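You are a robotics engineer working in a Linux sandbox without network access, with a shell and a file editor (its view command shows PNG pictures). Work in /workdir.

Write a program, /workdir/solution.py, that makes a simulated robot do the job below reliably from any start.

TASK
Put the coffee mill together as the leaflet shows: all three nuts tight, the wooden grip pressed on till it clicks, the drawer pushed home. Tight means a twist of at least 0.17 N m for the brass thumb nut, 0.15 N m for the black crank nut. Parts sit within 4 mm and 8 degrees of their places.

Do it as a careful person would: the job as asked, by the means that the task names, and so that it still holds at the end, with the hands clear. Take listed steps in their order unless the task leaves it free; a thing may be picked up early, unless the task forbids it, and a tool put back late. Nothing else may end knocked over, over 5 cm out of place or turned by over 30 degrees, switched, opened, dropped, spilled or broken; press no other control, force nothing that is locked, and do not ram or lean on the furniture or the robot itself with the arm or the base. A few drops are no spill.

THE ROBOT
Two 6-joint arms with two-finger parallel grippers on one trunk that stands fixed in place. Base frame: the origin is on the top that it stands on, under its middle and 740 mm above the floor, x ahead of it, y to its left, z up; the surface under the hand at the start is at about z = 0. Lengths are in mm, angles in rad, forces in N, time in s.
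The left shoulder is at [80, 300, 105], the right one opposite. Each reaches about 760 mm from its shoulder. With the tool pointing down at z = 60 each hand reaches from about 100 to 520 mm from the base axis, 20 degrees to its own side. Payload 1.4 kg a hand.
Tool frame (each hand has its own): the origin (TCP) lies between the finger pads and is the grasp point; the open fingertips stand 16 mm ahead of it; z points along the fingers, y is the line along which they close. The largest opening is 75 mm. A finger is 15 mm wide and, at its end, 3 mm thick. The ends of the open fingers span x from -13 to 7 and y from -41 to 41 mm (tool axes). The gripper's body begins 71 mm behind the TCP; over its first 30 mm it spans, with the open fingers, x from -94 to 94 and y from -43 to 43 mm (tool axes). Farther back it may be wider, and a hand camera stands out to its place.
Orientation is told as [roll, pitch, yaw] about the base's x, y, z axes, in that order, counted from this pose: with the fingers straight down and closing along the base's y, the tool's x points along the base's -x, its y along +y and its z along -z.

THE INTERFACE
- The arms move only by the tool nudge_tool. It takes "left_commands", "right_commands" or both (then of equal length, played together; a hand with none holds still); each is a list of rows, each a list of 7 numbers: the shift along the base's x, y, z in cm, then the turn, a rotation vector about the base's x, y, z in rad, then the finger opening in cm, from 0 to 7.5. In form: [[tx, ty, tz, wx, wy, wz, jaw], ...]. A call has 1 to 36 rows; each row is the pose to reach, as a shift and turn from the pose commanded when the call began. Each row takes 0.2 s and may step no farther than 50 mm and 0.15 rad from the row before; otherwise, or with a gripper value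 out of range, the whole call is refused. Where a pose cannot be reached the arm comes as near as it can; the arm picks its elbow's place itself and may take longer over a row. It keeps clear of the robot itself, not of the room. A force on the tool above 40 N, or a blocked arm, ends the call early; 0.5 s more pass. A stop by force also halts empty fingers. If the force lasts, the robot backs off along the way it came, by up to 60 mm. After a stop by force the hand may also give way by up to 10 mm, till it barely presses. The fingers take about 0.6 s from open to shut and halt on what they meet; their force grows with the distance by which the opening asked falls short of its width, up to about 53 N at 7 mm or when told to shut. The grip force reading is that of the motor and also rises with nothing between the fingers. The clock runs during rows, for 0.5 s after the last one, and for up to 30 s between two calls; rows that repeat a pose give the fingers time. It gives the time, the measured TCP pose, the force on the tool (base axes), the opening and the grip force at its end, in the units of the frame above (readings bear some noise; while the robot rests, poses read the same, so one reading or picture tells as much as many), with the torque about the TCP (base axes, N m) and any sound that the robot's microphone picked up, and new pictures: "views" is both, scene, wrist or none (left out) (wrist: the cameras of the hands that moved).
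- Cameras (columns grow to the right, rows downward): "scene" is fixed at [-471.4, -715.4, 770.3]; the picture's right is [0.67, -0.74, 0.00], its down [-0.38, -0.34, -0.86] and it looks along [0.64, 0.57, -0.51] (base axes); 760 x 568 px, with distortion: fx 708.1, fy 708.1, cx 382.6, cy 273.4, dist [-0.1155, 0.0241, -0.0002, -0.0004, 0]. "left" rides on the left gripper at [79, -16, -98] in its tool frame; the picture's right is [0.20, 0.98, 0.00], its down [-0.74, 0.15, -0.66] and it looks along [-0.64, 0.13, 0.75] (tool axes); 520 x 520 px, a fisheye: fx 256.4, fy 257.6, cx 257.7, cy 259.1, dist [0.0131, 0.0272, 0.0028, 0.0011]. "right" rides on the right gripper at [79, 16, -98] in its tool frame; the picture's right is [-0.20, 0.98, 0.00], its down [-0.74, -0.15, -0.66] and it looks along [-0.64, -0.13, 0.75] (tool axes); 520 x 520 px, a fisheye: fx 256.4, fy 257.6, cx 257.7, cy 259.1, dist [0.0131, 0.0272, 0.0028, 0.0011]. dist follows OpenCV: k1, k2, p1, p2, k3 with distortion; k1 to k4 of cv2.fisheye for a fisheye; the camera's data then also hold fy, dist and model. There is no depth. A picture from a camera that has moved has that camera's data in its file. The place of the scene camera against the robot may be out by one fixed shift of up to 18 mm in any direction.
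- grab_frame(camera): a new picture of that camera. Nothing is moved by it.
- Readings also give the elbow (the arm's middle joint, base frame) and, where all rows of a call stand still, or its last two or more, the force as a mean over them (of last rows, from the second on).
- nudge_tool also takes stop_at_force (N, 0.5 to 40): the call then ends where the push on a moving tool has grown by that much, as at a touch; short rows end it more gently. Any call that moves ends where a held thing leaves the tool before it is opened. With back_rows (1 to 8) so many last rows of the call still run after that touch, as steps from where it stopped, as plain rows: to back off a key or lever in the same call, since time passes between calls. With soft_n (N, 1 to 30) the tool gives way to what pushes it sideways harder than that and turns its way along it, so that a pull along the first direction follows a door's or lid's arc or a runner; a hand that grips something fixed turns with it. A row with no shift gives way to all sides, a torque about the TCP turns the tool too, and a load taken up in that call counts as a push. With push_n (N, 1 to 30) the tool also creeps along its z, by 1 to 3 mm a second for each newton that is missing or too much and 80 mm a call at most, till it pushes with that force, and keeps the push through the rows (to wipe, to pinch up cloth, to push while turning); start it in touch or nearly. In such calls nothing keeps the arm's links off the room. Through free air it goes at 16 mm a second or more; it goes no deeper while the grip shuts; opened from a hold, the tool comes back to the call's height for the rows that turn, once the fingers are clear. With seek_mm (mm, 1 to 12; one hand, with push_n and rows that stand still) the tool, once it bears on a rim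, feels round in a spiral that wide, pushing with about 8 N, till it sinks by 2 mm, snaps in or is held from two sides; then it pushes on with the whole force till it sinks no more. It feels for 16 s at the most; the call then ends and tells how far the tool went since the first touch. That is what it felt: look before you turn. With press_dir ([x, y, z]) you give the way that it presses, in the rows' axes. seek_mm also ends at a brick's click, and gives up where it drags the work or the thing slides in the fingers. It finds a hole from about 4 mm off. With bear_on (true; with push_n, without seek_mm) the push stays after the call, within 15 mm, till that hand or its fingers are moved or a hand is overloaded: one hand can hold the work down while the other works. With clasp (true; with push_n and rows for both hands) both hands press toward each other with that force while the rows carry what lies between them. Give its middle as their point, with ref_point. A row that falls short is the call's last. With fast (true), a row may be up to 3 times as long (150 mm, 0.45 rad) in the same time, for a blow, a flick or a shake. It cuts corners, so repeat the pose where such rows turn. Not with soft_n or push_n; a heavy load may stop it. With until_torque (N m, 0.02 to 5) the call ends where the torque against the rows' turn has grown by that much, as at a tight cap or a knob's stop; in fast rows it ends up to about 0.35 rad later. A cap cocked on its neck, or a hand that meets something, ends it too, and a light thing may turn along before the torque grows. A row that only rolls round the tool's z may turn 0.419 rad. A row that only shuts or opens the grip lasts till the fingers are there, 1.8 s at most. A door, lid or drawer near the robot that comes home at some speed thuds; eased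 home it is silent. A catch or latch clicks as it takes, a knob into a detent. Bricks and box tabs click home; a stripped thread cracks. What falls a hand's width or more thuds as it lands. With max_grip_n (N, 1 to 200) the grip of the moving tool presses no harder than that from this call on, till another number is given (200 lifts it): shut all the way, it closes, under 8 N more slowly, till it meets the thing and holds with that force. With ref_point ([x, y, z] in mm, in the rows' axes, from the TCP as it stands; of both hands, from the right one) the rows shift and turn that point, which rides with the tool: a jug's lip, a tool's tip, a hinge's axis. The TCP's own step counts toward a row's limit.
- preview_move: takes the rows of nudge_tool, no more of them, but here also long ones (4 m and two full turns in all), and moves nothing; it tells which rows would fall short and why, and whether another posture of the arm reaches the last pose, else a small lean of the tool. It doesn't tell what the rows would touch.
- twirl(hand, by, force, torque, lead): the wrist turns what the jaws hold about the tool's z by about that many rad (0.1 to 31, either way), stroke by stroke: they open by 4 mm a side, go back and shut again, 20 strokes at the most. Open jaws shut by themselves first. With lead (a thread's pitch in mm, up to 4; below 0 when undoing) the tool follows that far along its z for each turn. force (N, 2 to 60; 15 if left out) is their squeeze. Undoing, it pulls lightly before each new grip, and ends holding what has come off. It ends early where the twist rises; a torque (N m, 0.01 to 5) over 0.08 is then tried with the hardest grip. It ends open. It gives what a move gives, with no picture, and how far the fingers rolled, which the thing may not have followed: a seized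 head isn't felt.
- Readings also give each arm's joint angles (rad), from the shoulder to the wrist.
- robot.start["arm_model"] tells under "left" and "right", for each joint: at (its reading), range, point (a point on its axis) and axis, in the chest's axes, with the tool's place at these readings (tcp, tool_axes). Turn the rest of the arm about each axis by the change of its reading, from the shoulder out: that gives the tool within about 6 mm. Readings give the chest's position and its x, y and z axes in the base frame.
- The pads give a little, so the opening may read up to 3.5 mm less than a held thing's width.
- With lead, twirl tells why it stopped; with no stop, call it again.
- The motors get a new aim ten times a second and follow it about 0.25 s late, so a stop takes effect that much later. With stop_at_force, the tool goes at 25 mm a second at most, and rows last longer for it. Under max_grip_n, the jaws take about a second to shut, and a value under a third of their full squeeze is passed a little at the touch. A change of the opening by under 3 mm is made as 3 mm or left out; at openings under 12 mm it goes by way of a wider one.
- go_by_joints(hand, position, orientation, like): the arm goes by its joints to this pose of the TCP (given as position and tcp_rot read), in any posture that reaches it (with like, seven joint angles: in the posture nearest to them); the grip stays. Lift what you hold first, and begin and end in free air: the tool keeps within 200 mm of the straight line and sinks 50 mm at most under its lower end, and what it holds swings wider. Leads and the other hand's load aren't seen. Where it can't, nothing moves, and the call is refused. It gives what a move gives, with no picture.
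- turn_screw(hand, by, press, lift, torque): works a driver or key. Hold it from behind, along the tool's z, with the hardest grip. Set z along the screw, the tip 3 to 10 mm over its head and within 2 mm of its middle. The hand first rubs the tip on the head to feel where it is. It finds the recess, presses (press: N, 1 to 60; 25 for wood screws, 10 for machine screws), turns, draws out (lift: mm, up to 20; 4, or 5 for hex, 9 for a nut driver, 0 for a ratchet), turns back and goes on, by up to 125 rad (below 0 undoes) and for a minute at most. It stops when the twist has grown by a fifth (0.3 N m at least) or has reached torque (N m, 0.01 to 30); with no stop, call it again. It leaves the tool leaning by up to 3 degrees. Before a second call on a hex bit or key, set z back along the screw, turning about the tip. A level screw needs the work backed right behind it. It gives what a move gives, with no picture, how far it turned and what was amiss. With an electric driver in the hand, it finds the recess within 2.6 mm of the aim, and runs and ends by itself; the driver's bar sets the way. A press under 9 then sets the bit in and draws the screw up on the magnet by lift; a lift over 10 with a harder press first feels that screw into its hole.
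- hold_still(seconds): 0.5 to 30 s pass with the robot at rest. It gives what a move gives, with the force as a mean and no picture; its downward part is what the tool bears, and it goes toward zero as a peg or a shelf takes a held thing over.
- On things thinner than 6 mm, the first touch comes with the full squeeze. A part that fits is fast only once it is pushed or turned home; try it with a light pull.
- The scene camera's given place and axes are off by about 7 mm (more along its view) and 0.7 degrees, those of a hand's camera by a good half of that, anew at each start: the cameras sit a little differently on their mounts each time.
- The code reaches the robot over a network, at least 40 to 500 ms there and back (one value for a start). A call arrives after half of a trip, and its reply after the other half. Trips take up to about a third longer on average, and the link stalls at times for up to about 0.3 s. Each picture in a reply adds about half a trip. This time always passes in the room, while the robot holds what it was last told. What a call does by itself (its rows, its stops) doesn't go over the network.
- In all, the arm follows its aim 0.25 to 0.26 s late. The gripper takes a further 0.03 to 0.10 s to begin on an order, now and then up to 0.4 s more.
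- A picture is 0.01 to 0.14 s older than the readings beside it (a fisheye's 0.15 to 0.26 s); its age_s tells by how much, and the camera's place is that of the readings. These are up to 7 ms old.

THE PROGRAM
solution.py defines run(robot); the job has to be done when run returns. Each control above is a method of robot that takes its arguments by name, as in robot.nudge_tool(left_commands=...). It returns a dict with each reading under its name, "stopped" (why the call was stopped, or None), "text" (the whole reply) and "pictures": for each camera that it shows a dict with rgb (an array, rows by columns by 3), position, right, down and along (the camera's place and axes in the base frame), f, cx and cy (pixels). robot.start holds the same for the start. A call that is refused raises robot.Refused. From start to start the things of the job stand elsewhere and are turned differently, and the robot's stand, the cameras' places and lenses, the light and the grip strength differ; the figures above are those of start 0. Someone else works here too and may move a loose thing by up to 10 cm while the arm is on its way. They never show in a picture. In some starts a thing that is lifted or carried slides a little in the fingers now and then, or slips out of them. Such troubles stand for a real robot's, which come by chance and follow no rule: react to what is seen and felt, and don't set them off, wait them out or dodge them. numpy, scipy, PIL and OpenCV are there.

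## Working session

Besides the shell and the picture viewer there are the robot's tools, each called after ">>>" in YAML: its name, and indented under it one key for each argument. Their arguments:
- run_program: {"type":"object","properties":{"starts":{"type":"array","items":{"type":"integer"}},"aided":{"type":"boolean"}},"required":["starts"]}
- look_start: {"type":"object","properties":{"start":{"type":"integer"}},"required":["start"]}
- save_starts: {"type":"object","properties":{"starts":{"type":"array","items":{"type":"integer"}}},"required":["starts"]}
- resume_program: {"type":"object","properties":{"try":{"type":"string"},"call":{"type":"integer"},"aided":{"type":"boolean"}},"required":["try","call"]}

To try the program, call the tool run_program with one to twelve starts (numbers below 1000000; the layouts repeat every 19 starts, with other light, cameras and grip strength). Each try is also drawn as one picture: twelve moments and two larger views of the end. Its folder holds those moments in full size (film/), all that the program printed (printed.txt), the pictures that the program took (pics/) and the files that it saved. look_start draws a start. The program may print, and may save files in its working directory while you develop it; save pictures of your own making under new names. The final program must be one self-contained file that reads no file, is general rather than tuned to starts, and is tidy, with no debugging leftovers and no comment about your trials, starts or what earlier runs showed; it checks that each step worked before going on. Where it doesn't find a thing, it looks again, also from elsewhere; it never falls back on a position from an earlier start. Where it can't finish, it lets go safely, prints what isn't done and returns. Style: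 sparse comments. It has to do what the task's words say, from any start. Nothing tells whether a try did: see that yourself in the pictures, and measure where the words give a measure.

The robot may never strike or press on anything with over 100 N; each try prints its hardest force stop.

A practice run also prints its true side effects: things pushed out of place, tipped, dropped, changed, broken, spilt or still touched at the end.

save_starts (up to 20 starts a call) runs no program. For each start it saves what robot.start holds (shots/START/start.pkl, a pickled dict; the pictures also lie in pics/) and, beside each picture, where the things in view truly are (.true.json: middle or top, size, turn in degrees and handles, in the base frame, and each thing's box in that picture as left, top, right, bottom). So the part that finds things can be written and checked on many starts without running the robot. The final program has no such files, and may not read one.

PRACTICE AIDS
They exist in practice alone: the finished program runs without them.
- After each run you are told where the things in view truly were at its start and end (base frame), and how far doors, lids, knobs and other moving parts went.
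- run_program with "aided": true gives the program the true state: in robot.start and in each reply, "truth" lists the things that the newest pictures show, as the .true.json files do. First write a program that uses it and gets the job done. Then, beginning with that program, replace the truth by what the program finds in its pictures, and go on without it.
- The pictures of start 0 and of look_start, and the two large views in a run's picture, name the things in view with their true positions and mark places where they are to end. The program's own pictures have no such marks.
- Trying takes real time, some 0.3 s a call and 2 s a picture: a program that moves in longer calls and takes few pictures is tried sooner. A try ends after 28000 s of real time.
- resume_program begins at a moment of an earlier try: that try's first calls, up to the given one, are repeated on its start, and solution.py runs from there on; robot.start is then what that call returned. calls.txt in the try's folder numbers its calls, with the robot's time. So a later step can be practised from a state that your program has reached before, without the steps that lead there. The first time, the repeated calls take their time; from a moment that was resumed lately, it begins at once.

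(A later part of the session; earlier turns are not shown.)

```bash
cd /workdir/runs; ls -d 040* 039*; for d in 040*; do echo $d $(ls $d | grep -v '^o0' | head -30 | tr '\n' ' '); done; free -m; cat /tmp/dry.txt | cut -c1-900
```

```text
039_start19
039_start20
039_start23
039_start24
039_start25
039_start26
039_start27
039_start28
039_start30
039_start31
039_start33
039_start34
040_start38
040_start39
040_start40
040_start41
040_start42
040_start43
040_start44
040_start45
040_start38 log.txt moves.pkl pics printed.txt solution.py state_0000_step0.pkl trace.txt
040_start39 calls.txt film film.png log.txt moves.pkl pics printed.txt solution.py state_0000_step0.pkl state_0023_step1.pkl state_0027_trouble.pkl state_0037_trouble.pkl state_0055_step2.pkl state_0072_step3.pkl state_0102_step4.pkl state_0215_step5.pkl state_0317_step6.pkl state_0375_trouble.pkl state_0410_step7.pkl state_0429_step8.pkl state_0465_step9.pkl state_0482_step10.pkl state_0519_trouble.pkl state_0569_trouble.pkl state_0706_step11.pkl state_0737_gripon.pkl state_0748_step12.pkl state_0756_step13.pkl state_0790_drawerin.pkl state_0802_end.pkl
040_start40 calls.txt film film.png log.txt moves.pkl pics printed.txt solution.py state_0000_step0.pkl state_0023_step1.pkl state_0037_step2.pkl state_0055_step3.pkl state_0081_step4.pkl state_0084_trouble.pkl state_0089_trouble.pkl state_0094_trouble.pkl state_0099_trouble.pkl state_0104_trouble.pkl state_0109_trouble.pkl state_0111_end.pkl trace.txt
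040_start41 log.txt moves.pkl pics printed.txt solution.py state_0000_step0.pkl trace.txt
040_start42 log.txt moves.pkl pics printed.txt solution.py state_0000_step0.pkl trace.txt
040_start43 log.txt moves.pkl pics printed.txt solution.py state_0000_step0.pkl trace.txt
040_start44 log.txt moves.pkl pics printed.txt solution.py state_0000_step0.pkl trace.txt
040_start45 log.txt moves.pkl pics printed.txt solution.py state_0000_step0.pkl trace.txt
               total        used        free      shared  buff/cache   available
Mem:            3984         360        3495          13         358        3623
Swap:              0           0           0
spindle: 1s
cap: |1 r>96(96)@[195 -80] l>0(7)@[195 -80] l 4.5 29/29 58s |2 l>0(0)@[210 -80] l 4.4 29/29 18s |6 r>96(96)@[ 225 -117] l>0(7)@[ 210 -117] l 4.6 29/29 47s |7 r 6.1 48/50 |13 r>0(7)@[195 -62] l 4.6 40/40 18s |14 r>96(96)@[ 285 -143] l>0(0)@[ 240 -143] l 5.0 29/29 53s |15 r>96(96)@[165 -34] l>0(14)@[165 -19] l 4.5 40/40 63s 6s
washer: 1s
hopper: 0s
bush: |0 r>90(97)@[285 179] l>0(6)@[315 194] l 3.9 29/29 30s |7 l>90(62)@[180 -47] l>90(90)@[150 102] r>0(14)@[150 117] l 4.5 19/19 899s |12 l 6.3 20/19 |15 r>0(13)@[165 -49] r 5.0 29/29 10s |18 r 6.1 39/40 4s
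ring: 1s
pushed: |mill left [ -0.03 -12. 0. ] 34.37746770784939 |mill right [-11.66 2.82 0. ] 34.37746770784939
drawer: |1 l>0(0)@[390 429] l 0.6 0/0 |9 l>0(0)@[180 -80] r 3.9 29/29 |12 l>0(0)@[315 466] l 3.0 19/19 |15 l>0(0)@[165 100] r 1.4 19/19 0s
crank: |2 r 13.1 35/40 |3 r 8.1 40/40 |5 r>0(5)@[300 -53] l 2.5 29/29 |9 r 7.0 40/40 |11 r 7.6 40/40 |13 r 7.8 42/40 |15 r 7.8 39/40 1s
nut1: |1 l>90(104)@[300 309] l>0(14)@[405 399] l 3.2 10/10 42s |13 r 6.4 41/40 |14 r>90(97)@[ 210 -188] l>0(6)@[345 246] l 3.3 10/10 49s 4s
cover: 1s
nut2: |8 r>90(89)@[180 -66] l>0(7)@[165 -66] l 3.5 19/19 126s |9 r 6.7 17/19 |16 l>90(89)@[360 293] l>0(14)@[360 293] l 3.5 19/19 71s 10s
grip: |0 r 2.5 28/50 |1 r 2.6 28/50 |2 l 4.1 26/50 |4 l 4.1 8/50 |5 r 4.1 19/59 |6 r>78(77)@[ 225 -132] r 2.6 28/50 21s |8 r 2.8 28/50 |9 r>78(77)@[240 -95] r 3.8 38/40 60s |11 r 3.6 27/50 |13 r>0(14)@[ 195 -137] r 1.3 29/29 |14 r>78(78)@[ 225 -128] r 2.7 28/50 10s |16 l>78(77)@[360 293] l 4.3 38/40 16s |17 r>78(78)@[ 240 -144] r 2.7 27/50 20s |18 r>0(14)@[ 180 -130] l 1.1 29/29 2s
```

```bash
cd /workdir/runs; for d in 040_start38 040_start41 040_start42 040_start43 040_start44 040_start45 039_start19 039_start20 039_start25; do echo "== $d"; ls -l --time-style=full-iso $d | awk '{print $5,$7,$9}' | tr '\n' ';' | cut -c1-600; echo; ls $d/pics | wc -l; tail -3 $d/trace.txt | cut -c1-250; cat $d/printed.txt | tail -3; cat $d/log.txt | tail -3 | cut -c1-200; done; ls -l --time-style=full-iso 040_start39/state* 040_start40/state* | awk '{print $7,$9}'
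```

```text
== 040_start38
  ;56 07:36:27.521092381 log.txt;5 07:36:27.524099282 moves.pkl;4096 07:37:05.906719400 pics;0 07:36:26.505294647 printed.txt;135827 07:36:26.015968564 solution.py;2928958 07:36:27.513092381 state_0000_step0.pkl;3538 07:37:05.945090655 trace.txt;

42
20 nudge_tool left (8, [-9.48, 4.42, -0.6, 0.43, 0.26, 0.26, 7.5]) {'views': 'wrist'} [187.5, 94.3, 201.6] [-1.1, 2.5, -2.7] [-0.05, 0.02, -0.01] 75.0 None {}
21 nudge_tool left (11, [5.44, 2.03, -0.63, 0.02, -0.1, -1.0, 5.0]) {'views': 'wrist'} [242.8, 115.2, 195.2] [0.4, -1.8, 0.7] [-0.01, -0.06, 0.03] 50.0 None {}
22 nudge_tool left (9, [11.35, 11.94, 0.02, -0.08, -0.04, 0.67, 3.0]) {'views': 'wrist'} [352.8, 236.8, 193.8] [-3.1, -0.1, -2.3] [0.03, 0.05, -0.02] 30.0 None {}
[0] ===== 0 finding the parts
[0] ---- checkpoint step0
== 040_start41
  ;200 07:50:49.241053682 log.txt;5 07:36:43.887711455 moves.pkl;4096 07:37:23.132895425 pics;0 07:36:42.913091689 printed.txt;135827 07:36:42.396415804 solution.py;2928704 07:36:43.877091646 state_0000_step0.pkl;3542 07:37:23.169089881 trace.txt;

42
20 nudge_tool left (8, [-9.5, 4.56, -0.52, 0.43, 0.26, 0.26, 7.5]) {'views': 'wrist'} [187.8, 95.3, 201.5] [0.6, 1.7, -1.1] [-0.03, 0.0, -0.05] 74.9 None {}
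21 nudge_tool left (11, [5.48, 2.01, -0.58, 0.02, -0.11, -1.0, 5.0]) {'views': 'wrist'} [243.1, 116.7, 195.2] [-1.3, 0.2, -1.9] [-0.02, -0.06, 0.06] 50.0 None {}
22 nudge_tool left (9, [11.41, 11.85, 0.02, -0.08, -0.04, 0.67, 3.0]) {'views': 'wrist'} [354.1, 237.1, 195.3] [-3.3, 1.1, -3.5] [0.03, 0.03, -0.05] 30.1 None {}
[22] hopper (0.39 [355.45 252.92  35.48] 0.58)
[22] drawer (0.43 [165.37 390.96  28.24] 12.24)
[22] cover (0.58 [ 277.33 -106.58   15.1 ] 0.43)
== 040_start42
  ;56 07:36:45.129091590 log.txt;5 07:36:45.130985191 moves.pkl;4096 07:37:26.171700764 pics;0 07:36:43.648246436 printed.txt;135827 07:36:43.144372449 solution.py;2928705 07:36:45.121091590 state_0000_step0.pkl;3541 07:37:26.245089743 trace.txt;

42
20 nudge_tool left (8, [-9.47, 4.53, -0.53, 0.42, 0.26, 0.26, 7.5]) {'views': 'wrist'} [187.4, 95.5, 200.8] [-0.3, 3.0, -1.6] [-0.05, 0.01, -0.05] 74.8 None {}
21 nudge_tool left (11, [5.44, 2.06, -0.62, 0.02, -0.1, -1.01, 5.0]) {'views': 'wrist'} [243.6, 117.8, 194.8] [-0.5, -1.0, -0.8] [-0.02, -0.03, 0.04] 49.6 None {}
22 nudge_tool left (9, [11.39, 11.82, 0.06, -0.09, -0.03, 0.67, 3.0]) {'views': 'wrist'} [353.8, 238.3, 194.8] [-2.8, 0.8, -2.3] [0.03, 0.03, 0.01] 29.9 None {}
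[0] ===== 0 finding the parts
[0] ---- checkpoint step0
== 040_start43
  ;56 07:36:43.429091666 log.txt;5 07:36:43.430016467 moves.pkl;4096 07:37:23.778629421 pics;0 07:36:42.277091718 printed.txt;135827 07:36:41.764157279 solution.py;2928705 07:36:43.417091667 state_0000_step0.pkl;3530 07:37:23.825089852 trace.txt;

42
20 nudge_tool left (8, [-9.29, 4.38, -0.55, 0.42, 0.26, 0.26, 7.5]) {'views': 'wrist'} [188.0, 95.5, 200.5] [-1.3, 2.8, -2.7] [-0.08, 0.0, -0.05] 74.9 None {}
21 nudge_tool left (11, [5.43, 2.07, -0.56, 0.02, -0.1, -1.01, 5.0]) {'views': 'wrist'} [242.6, 116.9, 196.0] [1.5, -2.1, 1.8] [0.03, -0.01, 0.06] 49.9 None {}
22 nudge_tool left (9, [11.39, 11.86, 0.03, -0.08, -0.03, 0.67, 3.0]) {'views': 'wrist'} [354.2, 235.8, 195.1] [-1.4, 0.3, -1.2] [0.03, 0.07, -0.02] 30.0 None {}
[0] ===== 0 finding the parts
[0] ---- checkpoint step0
== 040_start44
  ;340 07:50:41.053054049 log.txt;5 07:36:28.131064062 moves.pkl;4096 07:37:08.328701780 pics;0 07:36:26.941092407 printed.txt;135827 07:36:26.414242479 solution.py;2928710 07:36:28.125092353 state_0000_step0.pkl;3537 07:37:08.365090546 trace.txt;

42
20 nudge_tool left (8, [-9.59, 4.44, -0.5, 0.42, 0.26, 0.26, 7.5]) {'views': 'wrist'} [185.6, 95.0, 201.3] [-0.4, 2.5, -1.2] [-0.05, 0.01, -0.02] 74.9 None {}
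21 nudge_tool left (11, [5.57, 2.06, -0.65, 0.02, -0.11, -1.0, 5.0]) {'views': 'wrist'} [243.4, 116.3, 195.2] [1.0, -3.2, 2.4] [0.0, -0.03, 0.06] 50.2 None {}
22 nudge_tool left (9, [11.36, 11.89, 0.03, -0.08, -0.03, 0.67, 3.0]) {'views': 'wrist'} [352.5, 237.8, 194.6] [-0.9, -0.4, -0.3] [0.08, 0.04, -0.03] 30.0 None {}
[22] dish (0.38 [ 309.81 -365.1    19.75] 4.90)
[22] spindle (0.31 [237.21 292.29  63.81] 0.30)
[22] ring (0.52 [238.51 221.63  16.99] 0.92)
== 040_start45
  ;56 07:36:45.389091578 log.txt;5 07:36:45.390999454 moves.pkl;4096 07:37:26.441176390 pics;0 07:36:44.125091635 printed.txt;135827 07:36:43.576306742 solution.py;2928703 07:36:45.381091578 state_0000_step0.pkl;3532 07:37:26.521089731 trace.txt;

42
20 nudge_tool left (8, [-9.56, 4.43, -0.56, 0.43, 0.26, 0.26, 7.5]) {'views': 'wrist'} [188.9, 93.5, 201.6] [-1.0, 1.6, -3.0] [-0.07, -0.04, -0.01] 74.8 None {}
21 nudge_tool left (11, [5.31, 2.22, -0.63, 0.03, -0.1, -1.0, 5.0]) {'views': 'wrist'} [243.0, 117.1, 195.4] [1.6, -2.7, 1.5] [0.0, 0.02, 0.05] 49.7 None {}
22 nudge_tool left (9, [11.4, 11.85, 0.02, -0.09, -0.03, 0.67, 3.0]) {'views': 'wrist'} [354.5, 237.5, 194.2] [2.6, -1.3, 1.6] [0.02, 0.01, -0.02] 29.7 None {}
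[0] ===== 0 finding the parts
[0] ---- checkpoint step0
== 039_start19
  ;56 06:01:27.537348360 log.txt;5 06:01:27.540126162 moves.pkl;4096 06:02:17.603929871 pics;0 06:01:27.057369275 printed.txt;128007 06:01:26.553226726 solution.py;2928623 06:01:27.536877667 state_0000_step0.pkl;3536 06:02:17.617346111 trace.txt;

42
20 nudge_tool left (8, [-9.5, 4.4, -0.6, 0.43, 0.26, 0.26, 7.5]) {'views': 'wrist'} [188.4, 94.7, 200.6] [-0.2, 1.9, -1.3] [-0.07, -0.01, -0.08] 74.9 None {}
21 nudge_tool left (11, [5.45, 2.03, -0.58, 0.02, -0.11, -1.0, 5.0]) {'views': 'wrist'} [243.5, 116.2, 195.1] [1.0, -0.5, 0.0] [-0.03, -0.05, 0.03] 49.9 None {}
22 nudge_tool left (9, [11.41, 11.87, 0.05, -0.09, -0.04, 0.67, 3.0]) {'views': 'wrist'} [353.8, 237.3, 195.5] [-2.0, -1.2, -1.0] [0.06, 0.02, -0.08] 29.9 None {}
[0] ===== 0 finding the parts
[0] ---- checkpoint step0
== 039_start20
  ;56 06:01:49.213347387 log.txt;5 06:01:49.217665931 moves.pkl;4096 06:02:37.006642253 pics;0 06:01:48.359063004 printed.txt;128007 06:01:47.837683544 solution.py;2928369 06:01:49.213347387 state_0000_step0.pkl;2901 06:02:37.045345239 trace.txt;

34
16 nudge_tool left (10, [4.2, -8.91, 0.07, -0.15, -0.05, 0.85, 3.0]) {'views': 'wrist'} [263.2, 244.5, 195.4] [-0.4, 1.1, -1.0] [-0.04, 0.04, -0.05] 30.0 None {}
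17 nudge_tool left (7, [10.3, -6.87, -0.01, 0.06, -0.13, -0.38, 7.5]) {'views': 'wrist'} [366.4, 177.3, 195.5] [-2.5, 0.0, -2.3] [-0.05, 0.06, -0.01] 74.8 None {}
18 nudge_tool left (14, [0.73, -12.67, -0.55, 0.22, -0.15, -1.31, 5.0]) {'views': 'wrist'} [373.4, 53.1, 190.2] [-2.7, 2.8, -2.7] [0.08, 0.03, 0.06] 49.7 None {}
[0] ===== 0 finding the parts
[0] ---- checkpoint step0
== 039_start25
  ;56 06:01:28.221348330 log.txt;5 06:01:28.225026294 moves.pkl;4096 06:02:20.066539343 pics;0 06:01:27.553266007 printed.txt;128007 06:01:27.047189989 solution.py;2928372 06:01:28.217348330 state_0000_step0.pkl;3527 06:02:20.097346000 trace.txt;

42
20 nudge_tool left (8, [-9.37, 4.51, -0.6, 0.43, 0.26, 0.26, 7.5]) {'views': 'wrist'} [187.7, 95.2, 200.3] [-0.5, 2.5, -0.8] [-0.05, 0.02, -0.04] 75.1 None {}
21 nudge_tool left (11, [5.38, 2.07, -0.57, 0.02, -0.1, -1.0, 5.0]) {'views': 'wrist'} [242.2, 117.6, 194.6] [1.1, -3.2, 1.7] [0.03, -0.03, 0.05] 50.0 None {}
22 nudge_tool left (9, [11.44, 11.84, 0.07, -0.08, -0.04, 0.67, 3.0]) {'views': 'wrist'} [354.3, 237.2, 195.1] [-1.0, -1.3, -0.7] [0.04, 0.03, -0.02] 30.0 None {}
[0] ===== 0 finding the parts
[0] ---- checkpoint step0
07:36:27.413092385 040_start39/state_0000_step0.pkl
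07:51:15.081052521 040_start39/state_0023_step1.pkl
07:51:51.971721459 040_start39/state_0027_trouble.pkl
07:52:19.279256874 040_start39/state_0037_trouble.pkl
07:53:10.709081900 040_start39/state_0055_step2.pkl
07:54:00.417045096 040_start39/state_0072_step3.pkl
07:55:36.259800907 040_start39/state_0102_step4.pkl
08:02:37.979552308 040_start39/state_0215_step5.pkl
08:07:31.580834208 040_start39/state_0317_step6.pkl
08:10:20.444279721 040_start39/state_0375_trouble.pkl
08:12:21.027031435 040_start39/state_0410_step7.pkl
08:13:19.497421767 040_start39/state_0429_step8.pkl
08:15:30.216987173 040_start39/state_0465_step9.pkl
08:16:20.077609402 040_start39/state_0482_step10.pkl
08:18:29.314810722 040_start39/state_0519_trouble.pkl
08:21:08.052045982 040_start39/state_0569_trouble.pkl
08:29:56.131294491 040_start39/state_0706_step11.pkl
08:31:31.028648865 040_start39/state_0737_gripon.pkl
08:31:55.656942918 040_start39/state_0748_step12.pkl
08:32:16.296363058 040_start39/state_0756_step13.pkl
08:33:45.520606957 040_start39/state_0790_drawerin.pkl
08:34:28.268936064 040_start39/state_0802_end.pkl
07:36:25.825092457 040_start40/state_0000_step0.pkl
07:52:12.472266794 040_start40/state_0023_step1.pkl
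07:52:53.800316561 040_start40/state_0037_step2.pkl
07:53:49.417045590 040_start40/state_0055_step3.pkl
07:54:59.392160768 040_start40/state_0081_step4.pkl
07:55:17.459285306 040_start40/state_0084_trouble.pkl
07:55:41.401584288 040_start40/state_0089_trouble.pkl
07:56:03.799220470 040_start40/state_0094_trouble.pkl
07:56:24.949483789 040_start40/state_0099_trouble.pkl
07:56:45.817618557 040_start40/state_0104_trouble.pkl
07:57:19.863683049 040_start40/state_0109_trouble.pkl
07:57:24.467601967 040_start40/state_0111_end.pkl
```

View /workdir/runs/040_start39/film.png

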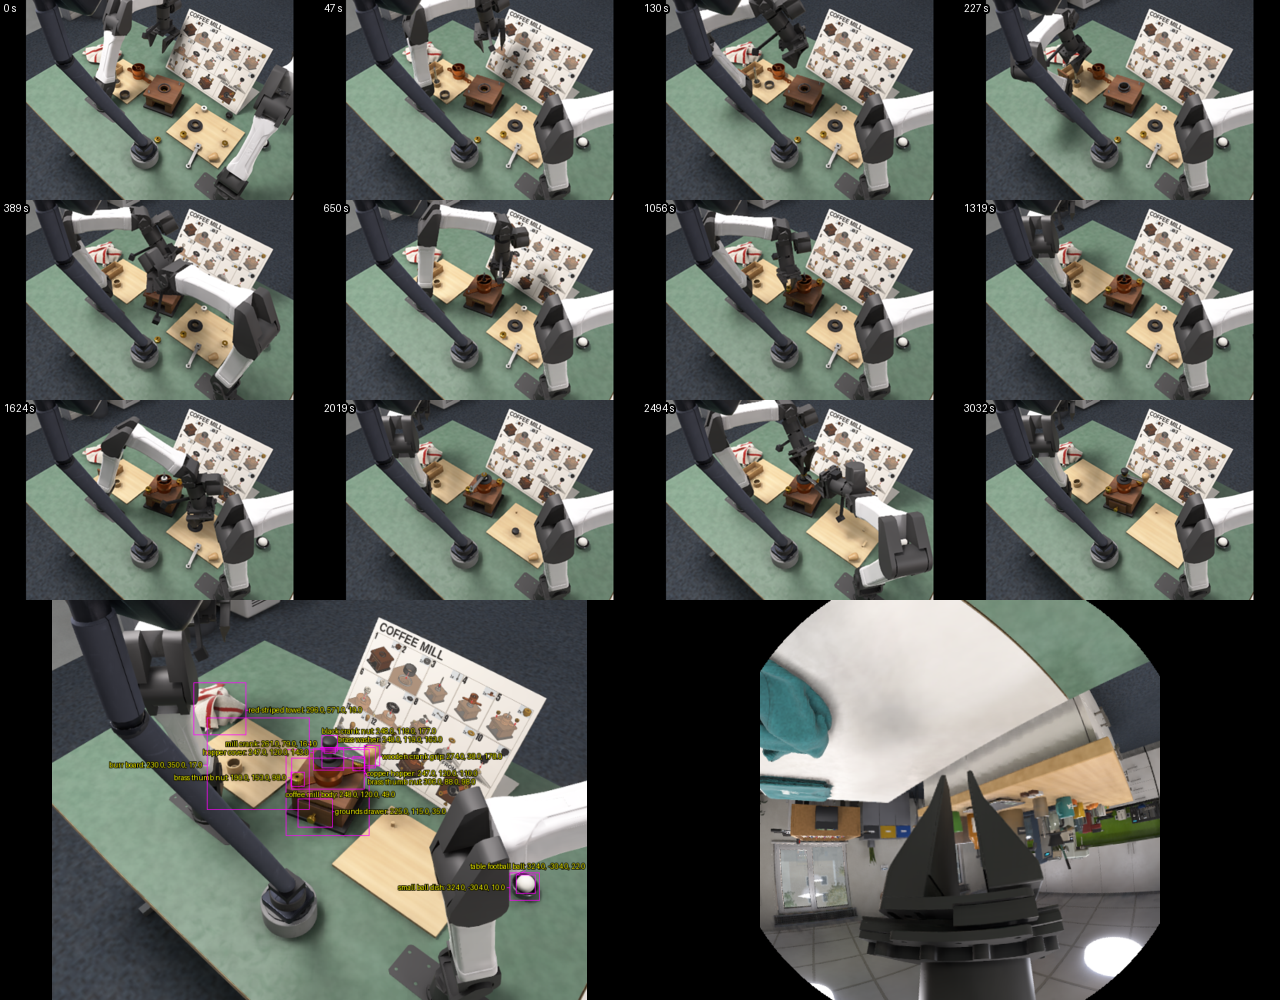

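```bash
cd /workdir/dev; ./lg 040_start39 170 0 130; cat ../runs/040_start39/printed.txt | tail -3
```

```text
[0] ===== 0 finding the parts
[0] ---- checkpoint step0
[22] hopper (0.45 [290.93 316.12 33.99] 0.14)
[22] drawer (0.47 [201.95 422.75 31.43] 0.23)
[22] cover (0.59 [227.91 -60.24 14.44] 0.13)
[22] dish (0.33 [ 323.79 -307.63 20.85] 1.67)
[22] spindle (0.34 [178.9 345.94 63.12] 1.26)
[22] ring (0.58 [155.96 268.73 15.98] 0.88)
[22] crank (0.42 [ 112.3 -136.06 17.39] 8)
[22] washer (0.41 [ 231.71 -195.87 15.78] 0.24)
[22] nut1 (0.54 [82.4 9.71 10.62] 179.01)
[22] nut2 (0.52 [158.02 -54.21 18.07] 0.40)
[22] cap (0.34 [ 359.26 -137.88 15.17] 95.42)
[22] bush (0.53 [317.34 -39.67 17.61] 1.05)
[22] grip (0.38 [ 152.56 -195.67 20.76] 79.01)
[23] opening 0.30 0.53
[23] ===== 1 ring burr
[23] ---- checkpoint step1
[24] locate ring [(0.69 6.20 0) (0.69 6.20 0) (0.50 3.50 179) (0.41 2 18)]
[24] shift ring 0.07 -> right [195. 264.58 8. ] 30 5.98 29.95 30 0
[27] TROUBLE the right arm was stopped on its way: out of reach
[27] ---- checkpoint trouble
[32] locate ring [(0.74 6.70 0) (0.52 3.60 179) (0.34 1.50 20) (0.29 1.10 19)]
[32] plan ring left 2.31 0.24 0 [-1. 0. 22.]
[36] gripped ring 42.90 43.40 [-0.61 0.64 -1.43][0.3 0.1 0.2]
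[36] in hand [-1.19 -0.19 -1.59][ 0.5 -0.8 0.2] 0.21
[37] ---- checkpoint trouble
[41] locate ring [(0.62 4.80 0) (0.62 4.70 0) (0.38 1.90 19) (0.34 1.40 178)]
[41] plan ring left 2.37 0.53 0 [-1. 0. 22.]
[46] gripped ring 42.90 43.40 [ 0.84 0.31 -0.58][-0.2 0. 0.3]
[46] in hand [ 0.4 -0.15 -0.53][ 0.4 0.5 -0.2] 0.09
[48] at mill 0.66
[49] watch right [ 23.3 -262.27 3.14] [ 0.49 -0.33 -0.8 ]
[49] cross 0.57 0.62 [1.69 0.16 0.2 ]
[50] at [-0.14 -0.44 7.9 ] 0.89 [2.70 -2.80 0.30] [([247 120 101] [92 109] 103 1)]
[51] peck 4 [-0.46 0.23 0.17] None
[52] at [-0.1 0.04 0.11] 0.62 [0.40 -2.40 0.60] [([247 121 93] [85 101] 103 1)]
[55] check ring 0.60 [-0.33 0.64 -0.21] 0.72 [([247 121 92] [84 100] 104 0)]
[55] ===== 2 spindle
[55] ---- checkpoint step2
[57] locate spindle [(0.39 1.70 0) (0.14 -0.50 3) (0.09 -0.90 1) (0.07 -1 0)]
[57] plan spindle left 1.53 9.88 10 [-1.42 0. 71.81]
[61] gripped spindle 8.80 9.80 [ 1. 1.62 -1.14][-0.1 -0. 0.1]
[61] in hand [ 4.05 -0.36 -1.36][0.3 0.4 0.4] 0.16
[63] at mill 0.61
[64] watch right [ -92. -195.74 -1.58] [ 0.52 -0.37 -0.77]
[64] cross 0.59 0.45 [ 2.53 0.09 -0.05]
[65] at [-1.32 0.72 12.38] 0.81 [2.30 -1.90 1.20] [([247 121 131] [76 187] 175 1)]
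[66] peck 9 [-1.84 1.62 5.99] None
[67] sink 5.99 2.43 None
[68] sink 2.43 -0.75 None
[69] at [ 1.68 -1.48 -0.08] 1.55 [2.60 -1.80 0.70] [([247 120 119] [63 175] 174 1)]
[72] check spindle 0.41 [-0.05 -0.32 1.1 ] 0.63 [([248 120 118] [62 173] 174 0)]
[72] ===== 3 hopper
[72] ---- checkpoint step3
[75] guesses spindle [5.01 5. 4.97 4.96 4.92 4.91]
[75] spindle top [-0.73 0.96] [([248 120 118] [62 173] 174 0) ([248 120 49] [0 97] -74 0)]
[76] locate hopper [(0.55 7.60 0) (0.56 7.60 0) (0.37 3.20 0)]
[76] plan hopper left 1.44 30.11 30 [ 1.54 -1.54 50.36]
[80] gripped hopper 58.60 60.40 [ 0.48 0.7 -0.56][-0. 0.2 -0.2]
[80] in hand [ 0.41 0.13 -0.53][-0.1 0.1 0.2] 0.14
[82] at mill 0.55
[84] watch right [-174.17 -124.98 3.22] [ 0.37 -0.93 -0. ]
[84] cross 0.61 0.51 [-0.02 -0.16 -0.32]
[85] at [ 0.87 -0.71 50.82] 0.59 [2 -1.60 -1.70] [([249 119 160] [133 186] 150 0)]
[86] peck 44 [-0.35 2.43 42.93] None
[87] sink 42.93 41.02 None
[88] sink 41.02 39.90 None
[89] at [-1.63 1.47 27.16] 0.54 [0.80 -0.60 -0.50] [([247 121 137] [110 164] 150 1)]
[90] peck 23 [-1.67 1.95 21.65] None
[91] sink 21.65 19.32 None
[92] sink 19.32 19.10 None
[93] peck 12 [-0.55 0.79 11.03] None
[94] sink 11.03 9.12 None
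[95] sink 9.12 7.62 None
[96] sink 7.62 5.51 None
[97] sink 5.51 0.67 None
[98] sink 0.67 0.76 None
[99] at [-0.53 0.21 1.13] 0.29 [1.30 -0.40 4.40] [([247 120 111] [84 138] 150 1)]
[102] check hopper 0.52 [-0.71 0.27 0.41] 0.37 [([247 120 110] [84 136] 150 0)]
[102] ===== 4 first thumb nut
[102] ---- checkpoint step4
[104] locate nut1 [(0.55 3.20 178) (0.54 3 177) (0.46 1.80 2) (0.29 0.70 53)]
[104] shift nut1 178.18 -> left [300. 309.58 8. ] 150 14.89 28.63 53 97
[110] gripped nut1 23.40 24.30 [-1.91 -6.04 1.17][-1.9 0.8 -0.5]
[110] in hand [-0.25 -0.05 4.52][-2.3 0.2 -1.4] 5.13
[115] put down nut1 [1.98 1.21 0.27][-0.1 -0.4 0.6] 97.08
[119] locate nut1 [(0.53 3.10 90) (0.52 2.80 93) (0.46 2.30 53) (0.37 1.30 54)]
[119] shift nut1 90.11 -> left [405. 399.58 0. ] 60 7.03 31.58 46 14
[123] gripped nut1 23.80 24.30 [ 0.01 -1.18 -0.6 ][ 0. -0.2 0.2]
[123] in hand [-1.62 0.4 -1.22][-0.4 -0.1 1.1] 0.08
[127] put down nut1 [ 0.26 -1.35 0.56][ 0.2 -0.4 -0.2] 13.62
802 calls; ['27 the right arm was stopped on its way: out of reach', '37 the ring burr slipped out of the fingers', '375 the bush does not go down', '519 the crank nut slipped out of the fingers', '569 the right arm was stopped on its way: out of reach']
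```

```bash
cd /workdir/dev; ./lg 040_start39 150 130 810 | grep -v -E "^\[[0-9]+\] (turn|sink|in hand|at mill|watch|---- check|true)" | cut -c1-150
```

```text
[131] locate nut1 [(0.48 2 0) (0.48 2 0) (0.47 2 0) (0.47 2 0)]
[131] plan nut1 left 3.23 10.41 10 [-1.85 0. 21.8 ]
[135] gripped nut1 23.80 24.30 [ 0.38 -0.59 -0.14][ 0.1 0.1 -0.3]
[137] restart 0.34 [0.1 0.2 0.14 0.16 0.11 0.3 0.18]
[138] cross 0.63 0.50 [-0.27 -0.02 -0.46]
[139] restart 0.32 [0.07 0.2 0.29 0.13 0.08 0.3 0.11]
[139] at [ 1.31 -1.35 15.42] 0.80 [-0.80 -0.50 0.50] [([307 86 114] [104 124] 27 1)]
[140] peck 8.30 [0.75 0.47 7.11] None
[142] restart 0.27 [0.09 0.18 0.22 0.1 0.08 0.27 0.09]
[143] cross 0.64 0.48 [-0.75 -0.07 -0.11]
[143] at [0.01 0.09 6.49] 0.38 [1.80 -0.90 4.10] [([306 88 105] [95 114] 26 0)]
[145] first stroke 2.40 None [0.02 1.02 6.46] [-0.40 2.40 -3.70]
[148] check nut1 0.57 [ 0.89 -0.2 -0.18] 2.27 [([306 88 104] [95 114] -110 0)]
[149] restart 0.35 [0.35 0.29 0.26 0.32 0.27 0.34 0.35]
[150] restart 0.33 [0.44 0.17 0.27 0.31 0.32 0.32 0.33]
[150] tighten nut1 left 2.79 10 7
[215] restart 0.38 [0.23 0.18 0.36 0.36 0.33 0.37 0.41]
[215] check nut1 0.62 [-0.17 -0.09 0.96] 0.41 [([306 88 98] [89 108] 7 0)]
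[215] ===== 5 second thumb nut
[217] locate nut2 [(0.44 1.60 1) (0.45 1.60 1) (0.44 1.50 1) (0.44 1.50 1)]
[217] plan nut2 left 3.69 19.34 20 [-2.67 0. 21.54]
[222] gripped nut2 23.40 24.30 [ 0.83 0.2 -1.23][0.2 0. 0.4]
[225] cross 0.53 0.44 [1.34 0.03 0.4 ]
[226] at [-0.36 -1. 13.03] 0.09 [1.20 -1.70 0.80] [([190 151 111] [101 121] -81 1) ([306 88 98] [89 108] 7 0)]
[227] peck 8.30 [0.51 1.09 6.43] None
[230] cross 0.53 0.26 [-0.21 -0.05 0.14]
[230] at [0.32 0.44 6.4 ] 0.36 [0.70 -1.50 4] [([190 152 105] [95 114] -81 0) ([306 88 98] [89 108] 7 0)]
[232] first stroke 2.20 None [0.22 0.83 6.42] [-3 1.30 3.60]
[235] check nut2 0.66 [0.46 0.16 0.56] 1.39 [([190 152 104] [95 114] 152 0) ([306 88 98] [89 108] 7 0)]
[237] tighten nut2 left 2.44 25 6.73
[317] check nut2 0.40 [ 0.22 -0.07 0.83] 1.67 [([190 153 98] [89 108] -99 0) ([306 88 98] [89 108] 7 0)]
[317] ===== 6 bush
[319] guesses spindle [2. 1.93 1.89][99.2 92.5 92. ]
[319] spindle top [-0.74 1.94] [([248 120 118] [62 173] 174 0) ([248 120 49] [0 97] -74 0)]
[321] locate bush [(0.66 3.70 0) (0.66 3.50 1) (0.38 1.50 61) (0.34 1.20 61)]
[321] plan bush left 4.85 30.62 30 [ 4.2 0. 24.28]
[328] gripped bush 22.50 23.90 [ 1.19 2.06 -0.22][-0.2 -0.1 0.4]
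[331] cross 0.67 0.40 [-1.95 -0.09 0.19]
[332] at [-0.57 2.45 53.19] 0.71 [0.60 -3 2.10] [([246 123 188] [179 196] -122 0)]
[333] peck 47 [-1.18 1.06 45.58] None
[336] at [-1.2 0.02 43.62] 0.91 [0.60 -2.50 1.60] [([246 121 178] [169 187] -122 0)]
[337] at [ 0.2 2.6 32.35] 0.50 [-1.60 0 1.10] [([247 123 167] [158 175] -122 0)]
[338] peck 25 [-1.48 0.67 24.9 ] None
[339] at [-0.13 1.2 24.87] 0.27 [-0.10 0.80 0.40] [([247 122 159] [151 168] -122 0)]
[339] HELD UP
[340] peck 25 [-1.02 0.98 24.63] None
[341] at [-1.18 0.54 24.4 ] 0.43 [0 -0.30 1.20] [([246 121 159] [150 167] -122 0)]
[341] HELD UP
[342] peck 25 [ 0.35 1.36 24.76] None
[344] cross 0.69 0.47 [-0.35 -0.06 -0.15]
[344] at [ 0.09 0.72 24.9 ] 0.42 [-0.10 -1.30 1.10] [([247 121 159] [150 168] -123 1)]
[344] HELD UP
[345] peck 25 [-2.18 2.06 24.15] None
[347] at [-1.62 2.53 23.89] 0.48 [0.20 0 0.40] [([245 123 158] [149 166] -122 0)]
[347] HELD UP
[348] peck 25 [-1.12 0.44 24.52] None
[349] at [-0.96 0.47 24.52] 0.11 [-0.20 -0.20 0.50] [([246 121 158] [150 167] -122 0)]
[349] HELD UP
[350] peck 25 [ 0.84 3.03 25.63] None
[352] cross 0.73 0.38 [ 0.34 -0.05 -0.22]
[352] at [ 1.53 3.16 24.75] 0.49 [-0.50 -0.70 1.50] [([249 124 159] [150 168] -123 1)]
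[352] HELD UP
[353] peck 25 [-1.93 1.74 23.33] None
[355] at [-1.91 0.51 16.36] 0.62 [0.30 0.50 0.70] [([245 121 151] [142 159] -122 1)]
[356] peck 9.50 [-2.17 0.22 8.82] None
[358] at [-2.03 -0.13 8.16] 0.42 [-0.30 -1.10 0.90] [([245 120 142] [134 151] -122 1)]
[358] HELD UP
[359] peck 9.50 [ 2.28 -0.27 9.88] None
[360] at [ 1.93 -0.55 9.76] 0.04 [-0.60 -0.20 0.50] [([249 120 144] [135 153] -123 1)]
[360] HELD UP
[361] peck 9.50 [-0.79 1.42 9.68] None
[363] cross 0.74 0.44 [-0.29 -0.09 -0.08]
[363] at [0. 2.1 9.82] 0.20 [0.70 1.50 1] [([247 122 144] [135 152] -123 1)]
[363] HELD UP
[364] peck 9.50 [-2.53 -1.21 8.75] None
[366] at [-2.31 -1.12 8.56] 0.26 [-0.70 -1.50 1.40] [([245 119 143] [134 151] -123 1)]
[366] HELD UP
[367] peck 9.50 [ 2.57 1.28 10.93] None
[368] at [ 2.62 1.01 10.83] 0.33 [-0.90 -1.50 2.70] [([250 121 145] [136 154] -123 1)]
[368] HELD UP
[369] peck 9.50 [-1.67 1.9 10.51] None
[371] cross 0.74 0.40 [ 0.11 -0.03 -0.12]
[371] at [-1.25 2.45 9.7 ] 0.48 [0.90 -2 0.60] [([246 123 144] [135 152] -123 1)]
[371] HELD UP
[372] peck 9.50 [ 0.3 -0.24 9.92] None
[373] at [ 0.29 -0.44 9.8 ] 0.23 [0.20 -1.80 1.10] [([248 120 144] [135 153] -123 1)]
[373] HELD UP
[374] peck 9.50 [ 1.26 2.87 10.65] None
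[375] at [ 2.19 3. 10.86] 0.47 [-0.70 -1.10 2.70] [([249 123 145] [136 154] -122 1)]
[375] HELD UP
[375] TROUBLE the bush does not go down
[381] put down bush [-1.07 -2.71 1.24][-0.7 -0.3 -0.1] 0.64
[388] guesses spindle [2.73 2.69 2.67][152. 151.7 149.6]
[388] spindle top [0.04 1.29] [([248 120 118] [62 173] 174 0) ([248 120 49] [0 97] -74 0)]
[389] locate bush [(0.74 4.10 0) (0.71 3.80 0) (0.32 1.10 178) (0.25 0.40 61)]
[389] plan bush left 4.49 29.75 30 [ 4.2 0. 24.28]
[393] gripped bush 22.30 23.90 [ 1.14 -1.14 0.2 ][-0.1 -0.3 0.3]
[397] cross 0.68 0.45 [-0.26 0.03 -0.1 ]
[398] at [ 0.11 1.27 51.55] 0.73 [-0.80 -1.60 1.40] [([247 121 186] [177 195] -135 1)]
[399] peck 47 [ 0.32 0.99 43.31] None
[401] at [ 1. 0.28 29.68] 0.51 [-0.90 -2.50 1.20] [([248 120 164] [156 173] -134 0)]
[402] peck 25 [ 0.43 0.13 20.9 ] None
[403] at [-0.04 -1.07 14.18] 0.14 [1.70 -0.10 2.20] [([247 119 149] [140 157] -134 1)]
[404] peck 9.50 [0.73 0.39 5.41] None
[406] at [0.05 0.1 1.07] 0.33 [-0.60 -2.10 1.10] [([248 120 136] [127 144] -134 0)]
[408] check bush 0.81 [0.46 0.09 3.72] 0.87 [([248 120 135] [126 143] -134 0)]
[410] check bush 0.85 [-0.36 0.43 0.93] 0.99 [([248 120 135] [126 143] -134 0)]
[410] ===== 7 cover
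[412] locate cover [(0.72 6.80 0) (0.72 6.80 0) (0.52 1.40 177)]
[412] plan cover left 1.79 19.70 20 [-3.32 0. 21. ]
[419] gripped cover 34.60 35.40 [ 0.1 -0.35 0.48][-0.5 -0. -0. ]
[422] cross 0.62 0.63 [0.21 0.11 0.83]
[423] at [ 0.54 -1.51 12.37] 0.54 [2.40 -0.30 1.10] [([248 119 155] [148 161] -68 0)]
[424] peck 6.50 [0.94 0.17 4.03] None
[427] at [ 0.37 -0.23 0.28] 0.57 [1 -1.20 4.90] [([248 120 143] [136 149] -68 0)]
[429] check cover 0.56 [-0.53 0.3 1.28] 0.41 [([248 120 143] [136 149] -68 0)]
[429] ===== 8 crank
[431] locate crank [(0.45 2.50 19) (0.43 2.30 12) (0.44 2.30 13) (0.42 2.10 18)]
[431] shift crank 19.19 -> right [195. -80.42 8. ] None 12 25.78 25.78 19.19
[437] gripped crank 12.30 43.61 [ 1.72 -0.47 -1.22][ 0.7 -0.2 0.3]
[441] put down crank [-0.76 0.34 -1.25][0.1 0.3 0.2] 21.12
[445] locate crank [(0.44 2.90 6) (0.44 2.90 6) (0.44 2.90 6) (0.44 2.90 6)]
[445] plan crank right 9.51 35.27 30 [ 3.48 -0. 17.23]
[450] gripped crank 19.50 20 [ 1.62 2.12 -0.75][ 0.6 -0.1 -0.3]
[454] cross 0.61 0.42 [ 0.3 0.02 -0.38]
[455] at [-0.94 -0.33 22.76] 0.48 [-3.20 -4.10 -4.40] [([259 80 190] [175 205] -74 0)]
[456] peck 22 [-1.18 -0.29 17.06] None
[458] at [-0.49 1.13 8.87] 0.98 [3.20 3.50 1.90] [([259 81 175] [159 190] -74 1)]
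[461] swung -2.64
[463] at [ 1.15 -0.09 -0.72] 1.71 [-2.30 -5.40 3.10] [([207 115 164] [149 180] -174 2)]
[465] check crank 0.38 [-0.31 -1.55 -1.41] 6.90 [([204 114 161] [142 180] -172 5)]
[465] ===== 9 washer
[466] locate washer [(0.54 2.60 0) (0.54 2.60 0)]
[466] plan washer right 3.33 29.92 30 [-4.46 0. 11.53]
[470] gripped washer 20.20 21.50 [ 1.35 0.79 -1.11][ 0.2 -0. 0.1]
[473] cross 0.70 0.44 [-0.45 0.08 0. ]
[474] at [-1.86 1.45 15.51] 0.45 [-0.60 0 2] [([246 122 180] [178 182] 18 2)]
[475] peck 10 [-0.64 0.44 8.28] None
[477] at [-0.82 2.61 7.52] 0.83 [1.50 3 6.50] [([247 123 172] [170 174] 18 2)]
[477] HELD UP
[478] peck 10 [-1.03 -1.04 6.13] None
[480] at [-0.56 0.46 3.87] 0.15 [2.30 2.90 3.10] [([247 120 168] [166 170] 17 2)]
[482] check washer 0.57 [-0.89 -0.31 -0.88] 3.34 [([246 119 164] [161 166] 18 5)]
[482] ===== 10 crank nut
[484] locate cap [(0.62 4.40 95) (0.62 4.40 95) (0.45 1.80 0) (0.39 1.60 58)]
[484] shift cap 95.45 -> right [195. -80.42 8. ] 115 4.58 19.55 19.55 95.45
[490] gripped cap 26.10 28 [0.25 0.15 1.28][ 0.1 0.2 -0.2]
[494] put down cap [-2.19 -1.93 0.63][-0.3 0.3 0.3] 97.95
[498] locate cap [(0.61 4.30 96) (0.60 4.10 96) (0.46 2 56) (0.46 2 56)]
[498] shift cap 96.39 -> left [195. -80.42 8. ] -50 4.93 46.39 43 7
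[503] gripped cap 26.10 28 [ 1.89 -0.67 1.47][-0.3 -0.3 0.1]
[507] put down cap [ 0.78 -2.1 2.83][-1. 0.2 0.2] 5.62
[511] locate cap [(0.74 3.90 0) (0.67 3.30 6) (0.54 2.50 57) (0.42 1.70 58)]
[511] plan cap left 4.56 30.48 30 [-2.17 0. 18.66]
[517] gripped cap 26.10 28 [-0.31 -0.76 -0.04][-0.2 0.1 -0.4]
[523] locate cap [(0.10 -0.10 1) (0.10 -0.20 94)]
[524] locate cap [(0.47 3.20 59) (0.48 3.20 58) (0.48 3.20 58) (0.47 3.20 58)]
[524] shift cap 59.09 -> left [195. -80.42 8. ] 60 4.44 8.67 53 7
[530] gripped cap 26.10 28 [-0.85 0.17 -0.29][ 0. 0.2 -0.1]
[534] put down cap [-0.21 -1.07 1.19][-0.3 -0.3 0.2] 8.63
[539] locate cap [(0.74 4.10 0) (0.66 3.30 8) (0.53 2.40 57) (0.33 1.10 178)]
[539] plan cap left 4.59 30.60 30 [-2.17 0. 18.66]
[544] gripped cap 26.10 28 [-0.31 -1.14 1.85][-0.2 -0. 0.2]
[547] cross 0.62 0.57 [-0.62 -0.06 -0.3 ]
[548] at [ 1.61 -2.64 11.89] 0.41 [-0.90 -2.10 1.10] [([249 117 189] [177 201] -137 0)]
[549] peck 7.80 [ 3.01 -2.39 7.73] None
[551] cross 0.63 0.42 [-0.01 -0.05 -0.35]
[551] at [ 2.9 -3.39 7.54] 0.98 [-0.70 0.30 8.70] [([250 117 185] [173 197] -137 1)]
[551] HELD UP
[552] peck 7.80 [ 1.79 -2.47 7.52] None
[554] cross 0.63 0.40 [-0.16 -0.02 -0.15]
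[554] at [ 2.81 -2.21 7.48] 0.84 [0.30 0 5.60] [([250 118 185] [173 197] -137 1)]
[554] HELD UP
[555] peck 7.80 [ 3.39 -2.51 7.61] None
[557] cross 0.63 0.40 [ 0.02 -0.01 -0.22]
[557] at [ 2.67 -3.18 7.51] 0.73 [1.20 0.10 4.20] [([250 117 185] [173 197] -138 1)]
[557] HELD UP
[558] peck 7.80 [-0.83 -0.2 5.76] None
[561] cross 0.62 0.41 [-0.03 0.01 -0.21]
[561] at [ 0.02 -0.02 5.47] 0.35 [-0.70 1.80 1.50] [([247 120 183] [171 195] -137 0)]
[563] first stroke 1.80 None [ 1.39 -0.22 5.81] [-3.20 -0.40 -0.20]
[566] check cap 0.65 [-1.16 0.44 -0.15] 1.51 [([245 121 183] [170 195] 121 1)]
[567] guesses crank [ 3.49 1.83 -0.24][-18.2 -22.6 -23.2]
[569] TROUBLE the right arm was stopped on its way: out of reach
[575] check cap 0.40 [-0.94 0.12 1.78] 1.04 [([245 121 183] [170 195] 121 1)]
[576] guesses crank [ 3.17 1.87 -0.41][-25. -26.5 -34.5]
[593] fork 17.40
[596] tighten cap left 2.09 40 5.09
[703] check cap 0.62 [ 0.12 -1.07 -1.04] 1.05 [([246 119 177] [165 189] -130 1)]
[706] ===== 11 wooden grip
[708] guesses crank [3.93 3.92 2.17][62.5 37.6 35.7]
[710] locate grip [(0.41 1.30 77) (0.41 1.30 78) (0.24 0.20 77) (0.20 -0 75)]
[710] plan grip right 2.46 27.97 53.49 [-2.85 0. 26.83]
[715] gripped grip 26.80 28.80 [0.81 0.85 0.65][ 0.6 -0.5 0. ]
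[719] cross 0.63 0.28 [-0.37 -0. 0.13]
[720] at [ 0.94 2.36 21.78] 3.12 [-1.60 -2.70 -2.30] [([223 38 200] [179 221] -150 12)]
[721] peck 17 [ 0.73 0.16 17.27] None
[722] at [ 2.82 -1.21 18.66] 1.58 [0.80 0.30 5.40] [([224 35 196] [175 217] -150 12)]
[722] HELD UP
[723] peck 17 [ 0.32 -0.1 18.53] None
[724] at [ 0.51 -0.37 18.98] 2.63 [0.60 0.10 6.60] [([222 36 196] [175 216] -150 10)]
[724] HELD UP
[725] peck 17 [ 2.09 -0.06 18.39] None
[727] cross 0.63 0.30 [-1.76 0.19 -0.02]
[727] at [ 2.95 -0.36 18.98] 2.85 [0.20 -1.70 1.70] [([223 37 195] [174 215] -149 10)]
[727] HELD UP
[728] peck 17 [ 0.78 1.33 19.59] None
[729] at [-1.11 1.11 18.92] 4.16 [-0.20 0.20 8.70] [([221 39 195] [175 216] -150 11)]
[729] HELD UP
[730] peck 17 [ 1.04 0.34 15.95] None
[734] at [1.17 1.17 9.99] 2.90 [0.70 1.60 4.30] [([227 38 186] [166 207] -150 10)]
[737] check grip 0.53 [-0.38 -0.42 -0.54] 1.28 [([224 37 178] [160 197] -150 1)]
[742] press 6 [-0.59 -0.47 -1.33][ 0. -0. 0.1] [0.50 0.70 5.20] 27.10
[743] press 11 [-0.57 -0.19 -2.73][ 0.4 0.6 -0.3] [-0.70 0.60 9.40] 27.10
[744] press 15 [-2.63 0.68 -3.28][ 0.9 0.8 -0.1] [-0.90 0.50 13.90] 27.10
[745] press 18 [-1.64 1. -4.37][ 1. 0.9 -0.1] [0.20 -1.90 18.70] snap 27.10
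[748] check grip 0.69 [-0.52 0.64 1.28] 1.76 [([221 38 177] [159 196] -152 1)]
[748] ===== 12 pointing the crank
[749] guesses crank [3.39 3.38 2.64][31.8 30.1 24.6]
[756] ===== 13 drawer
[758] locate drawer [(0.56 6 0) (0.56 6 0) (0.55 5.90 0) (0.47 3.70 0)]
[758] shift drawer 0.55 -> left [390. 429.58 0. ] 0 1.33 0.55 0 0
[763] gripped drawer 55.40 55.40 [ 0.46 -1.04 -0.48][ 0.2 -0.1 -0.3]
[767] put down drawer [-4. -2.95 0.86][-0.4 1.2 -0.2] 1.34
[771] locate drawer [(0.58 7.10 0) (0.58 7.10 0) (0.42 3.30 0) (0.25 0.70 0)]
[771] plan drawer left 0.56 0.54 0 [-1. -2.3 40.5]
[776] gripped drawer 11.20 9.60 [-0.87 2.37 1.47][ 0.7 -0.1 0.5]
[780] cross 0.59 0.65 [0.51 0.17 0.18]
[781] at [ 1.31 6.96 102.02] 0.17 [-0.50 0.70 0.80] [([126 84 42] [18 66] -75 1)]
[781] back [ 3.22 -9.04 7.18]
[782] at [-1.58 2.64 98.76] 0.31 [-0.80 -3.20 0.20] [([128 87 38] [14 62] -75 1)]
[782] back [ 0.59 -5.79 2.94]
[784] cross 0.57 0.67 [0.41 0.33 0.14]
[784] at [-0.84 1.94 96.5 ] 1.42 [-0.20 0.80 -1.60] [([130 88 38] [14 61] -75 1)]
[784] back [ 0.19 -3.51 2.23]
[785] at [-0.58 0.91 84.49] 1.22 [-1 2.70 -0.70] [([142 91 36] [12 60] -75 1)]
[786] at [-0.87 -0.87 65.44] 0.07 [0.30 -0.90 -1.30] [([160 96 35] [12 59] -75 1)]
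[787] at [ 0.7 -0.03 39.15] 0.44 [-1.20 1.10 -1.90] [([185 103 37] [13 60] -75 1)]
[792] guesses drawer [6.83 6.79 3.98 3.98 2.91 2.9 ]
[792] drawer 6.83 [-0.97 -2.37 39.78] [([183 102 35] [7 63] -75 5) ([248 120 49] [0 97] -74 0)]
[792] push right 28.37 -0.39 39.78
[796] pushed 3.50 [2.15 0.57 0.76][ 0.4 -0.2 0. ] [-6.10 -6.90 1.70] None
[800] guesses drawer [4.29 2.29 2.29][-34.3 -45.8 -68.4]
[800] drawer 4.29 [-1.14 0.53 0.58] [([225 115 35] [12 58] -74 0) ([248 120 49] [0 97] -74 0)]
```

```bash
cd /workdir/dev; OBS=1 ./lg 040_start40 190 20 24;  OBS=1 ./lg 040_start40 190 81 90
```

```text
[22] hopper (0.38 [338.04 317.09 34.95] 0.40)
[22] drawer (0.41 [248.57 423.74 31.28] 0.27)
[22] cover (0.59 [239.74 -65.6 14.3 ] 0.59)
[22] dish (0.37 [ 279.75 -306.62 19.21] 2.63)
[22] spindle (0.31 [226.62 346.09 62.11] 0.23)
[22] ring (0.43 [223.62 231.14 12.36] 1.63)
[22] crank (0.32 [ 380.59 -183.88 22.82] 9.76)
[22] washer (0.25 [ 281.2 -195.16 17.16] 0.10)
[22] nut1 (0.53 [300.6 26.73 9.16] 5.75)
[22] nut2 (0.40 [ 249.09 -143.4 16.72] 0.71)
[22] cap (0.46 [228.11 20.75 11.9 ] 2.01)
[22] bush (0.30 [ 312.62 -121.79 17.35] 1.06)
[22] grip (0.31 [353.24 -57.05 21.4 ] 76.78)
[22] spindle (0.31 [226.62 346.09 62.11] 0.23)
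[22] crank (0.32 [ 380.59 -183.88 22.82] 9.76)
[22] washer (0.31 [ 282.43 -194.72 18.45] 0.21)
[22] bush (0.30 [ 312.62 -121.79 17.35] 1.06)
[22] grip (0.31 [353.24 -57.05 21.4 ] 76.78)
[23] obs [1.16 1.23 0.79][-0. -0.2 -0.9] mill [ 0.9 -0.86 0. ] bod:56 boa:51 boa:47 cup:49
[23] opening 0.33 0.51
[23] ===== 1 ring burr
[23] ---- checkpoint step1
[24] obs [0.84 1.86 0.28][-0. -0. 0.5] mill [0.72 0.23 0.01] bod:64 boa:53 cup:43
[24] locate ring [(0.61 5.10 0) (0.61 4.90 0) (0.61 4.10 0) (0.61 4 0)]
[24] plan ring left 2.22 0.10 0 [-1. 0. 22.]
[81] obs [ 0.26 -0.39 1.2 ][-0.4 -0.4 -0. ] mill [-0.59 0.87 0. ] (hopper [-0.32 0.02 0.22][ 0.1 0.5 -0. ]) spi:36 hop:52 bod:60
[81] check hopper 0.52 [-0.57 0.06 0.22] 0.56 [([259 120 110] [84 136] -46 0)]
[81] ===== 4 first thumb nut
[81] ---- checkpoint step4
[83] obs [ 0.57 2.43 -3.29][ 0.3 -0.2 0.4] mill [2.75 1.5 0. ] hop:68 bod:35 boa:72
[83] locate nut1 [(0.58 2.70 5) (0.59 2.60 9) (0.49 2.10 1) (0.49 2.10 1)]
[83] plan nut1 left 5.47 5.47 0 [-1. 0. 22.]
[84] obs [-1.48 -0.03 -3.34][ 0.7 -0. -0.4] mill [ 0.57 -1.56 -0.01] (nut1 [0. 0. 0.][0. 0. 0.]) hop:50 bod:57 boa:79
[84] TROUBLE the thumb nut is no longer where it was seen
[84] ---- checkpoint trouble
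[87] obs [-0.33 2.85 0.04][-0.3 -0.4 -0.1] mill [-1.87 0.03 0.01] spi:16 hop:49 bod:57 boa:70 boa:86
[88] obs [ 0.69 2.13 -1.9 ][-0.3 -0.4 -0.5] mill [-0.24 1.12 0. ] hop:47 bod:56 boa:60
[88] locate nut1 [(0.44 1.70 1) (0.40 1.60 4) (0.40 1.50 0) (0.40 1.50 0)]
[88] plan nut1 left 4.49 1.65 0 [-1. 0. 18.]
[89] obs [-0.35 0.96 -2.77][ 0.4 0. -0.1] mill [ 1.5 -1.39 -0. ] (nut1 [0. 0. 0.][0. 0. 0.]) hop:50 bod:59 boa:72
[89] TROUBLE the thumb nut is no longer where it was seen
[89] ---- checkpoint trouble
```

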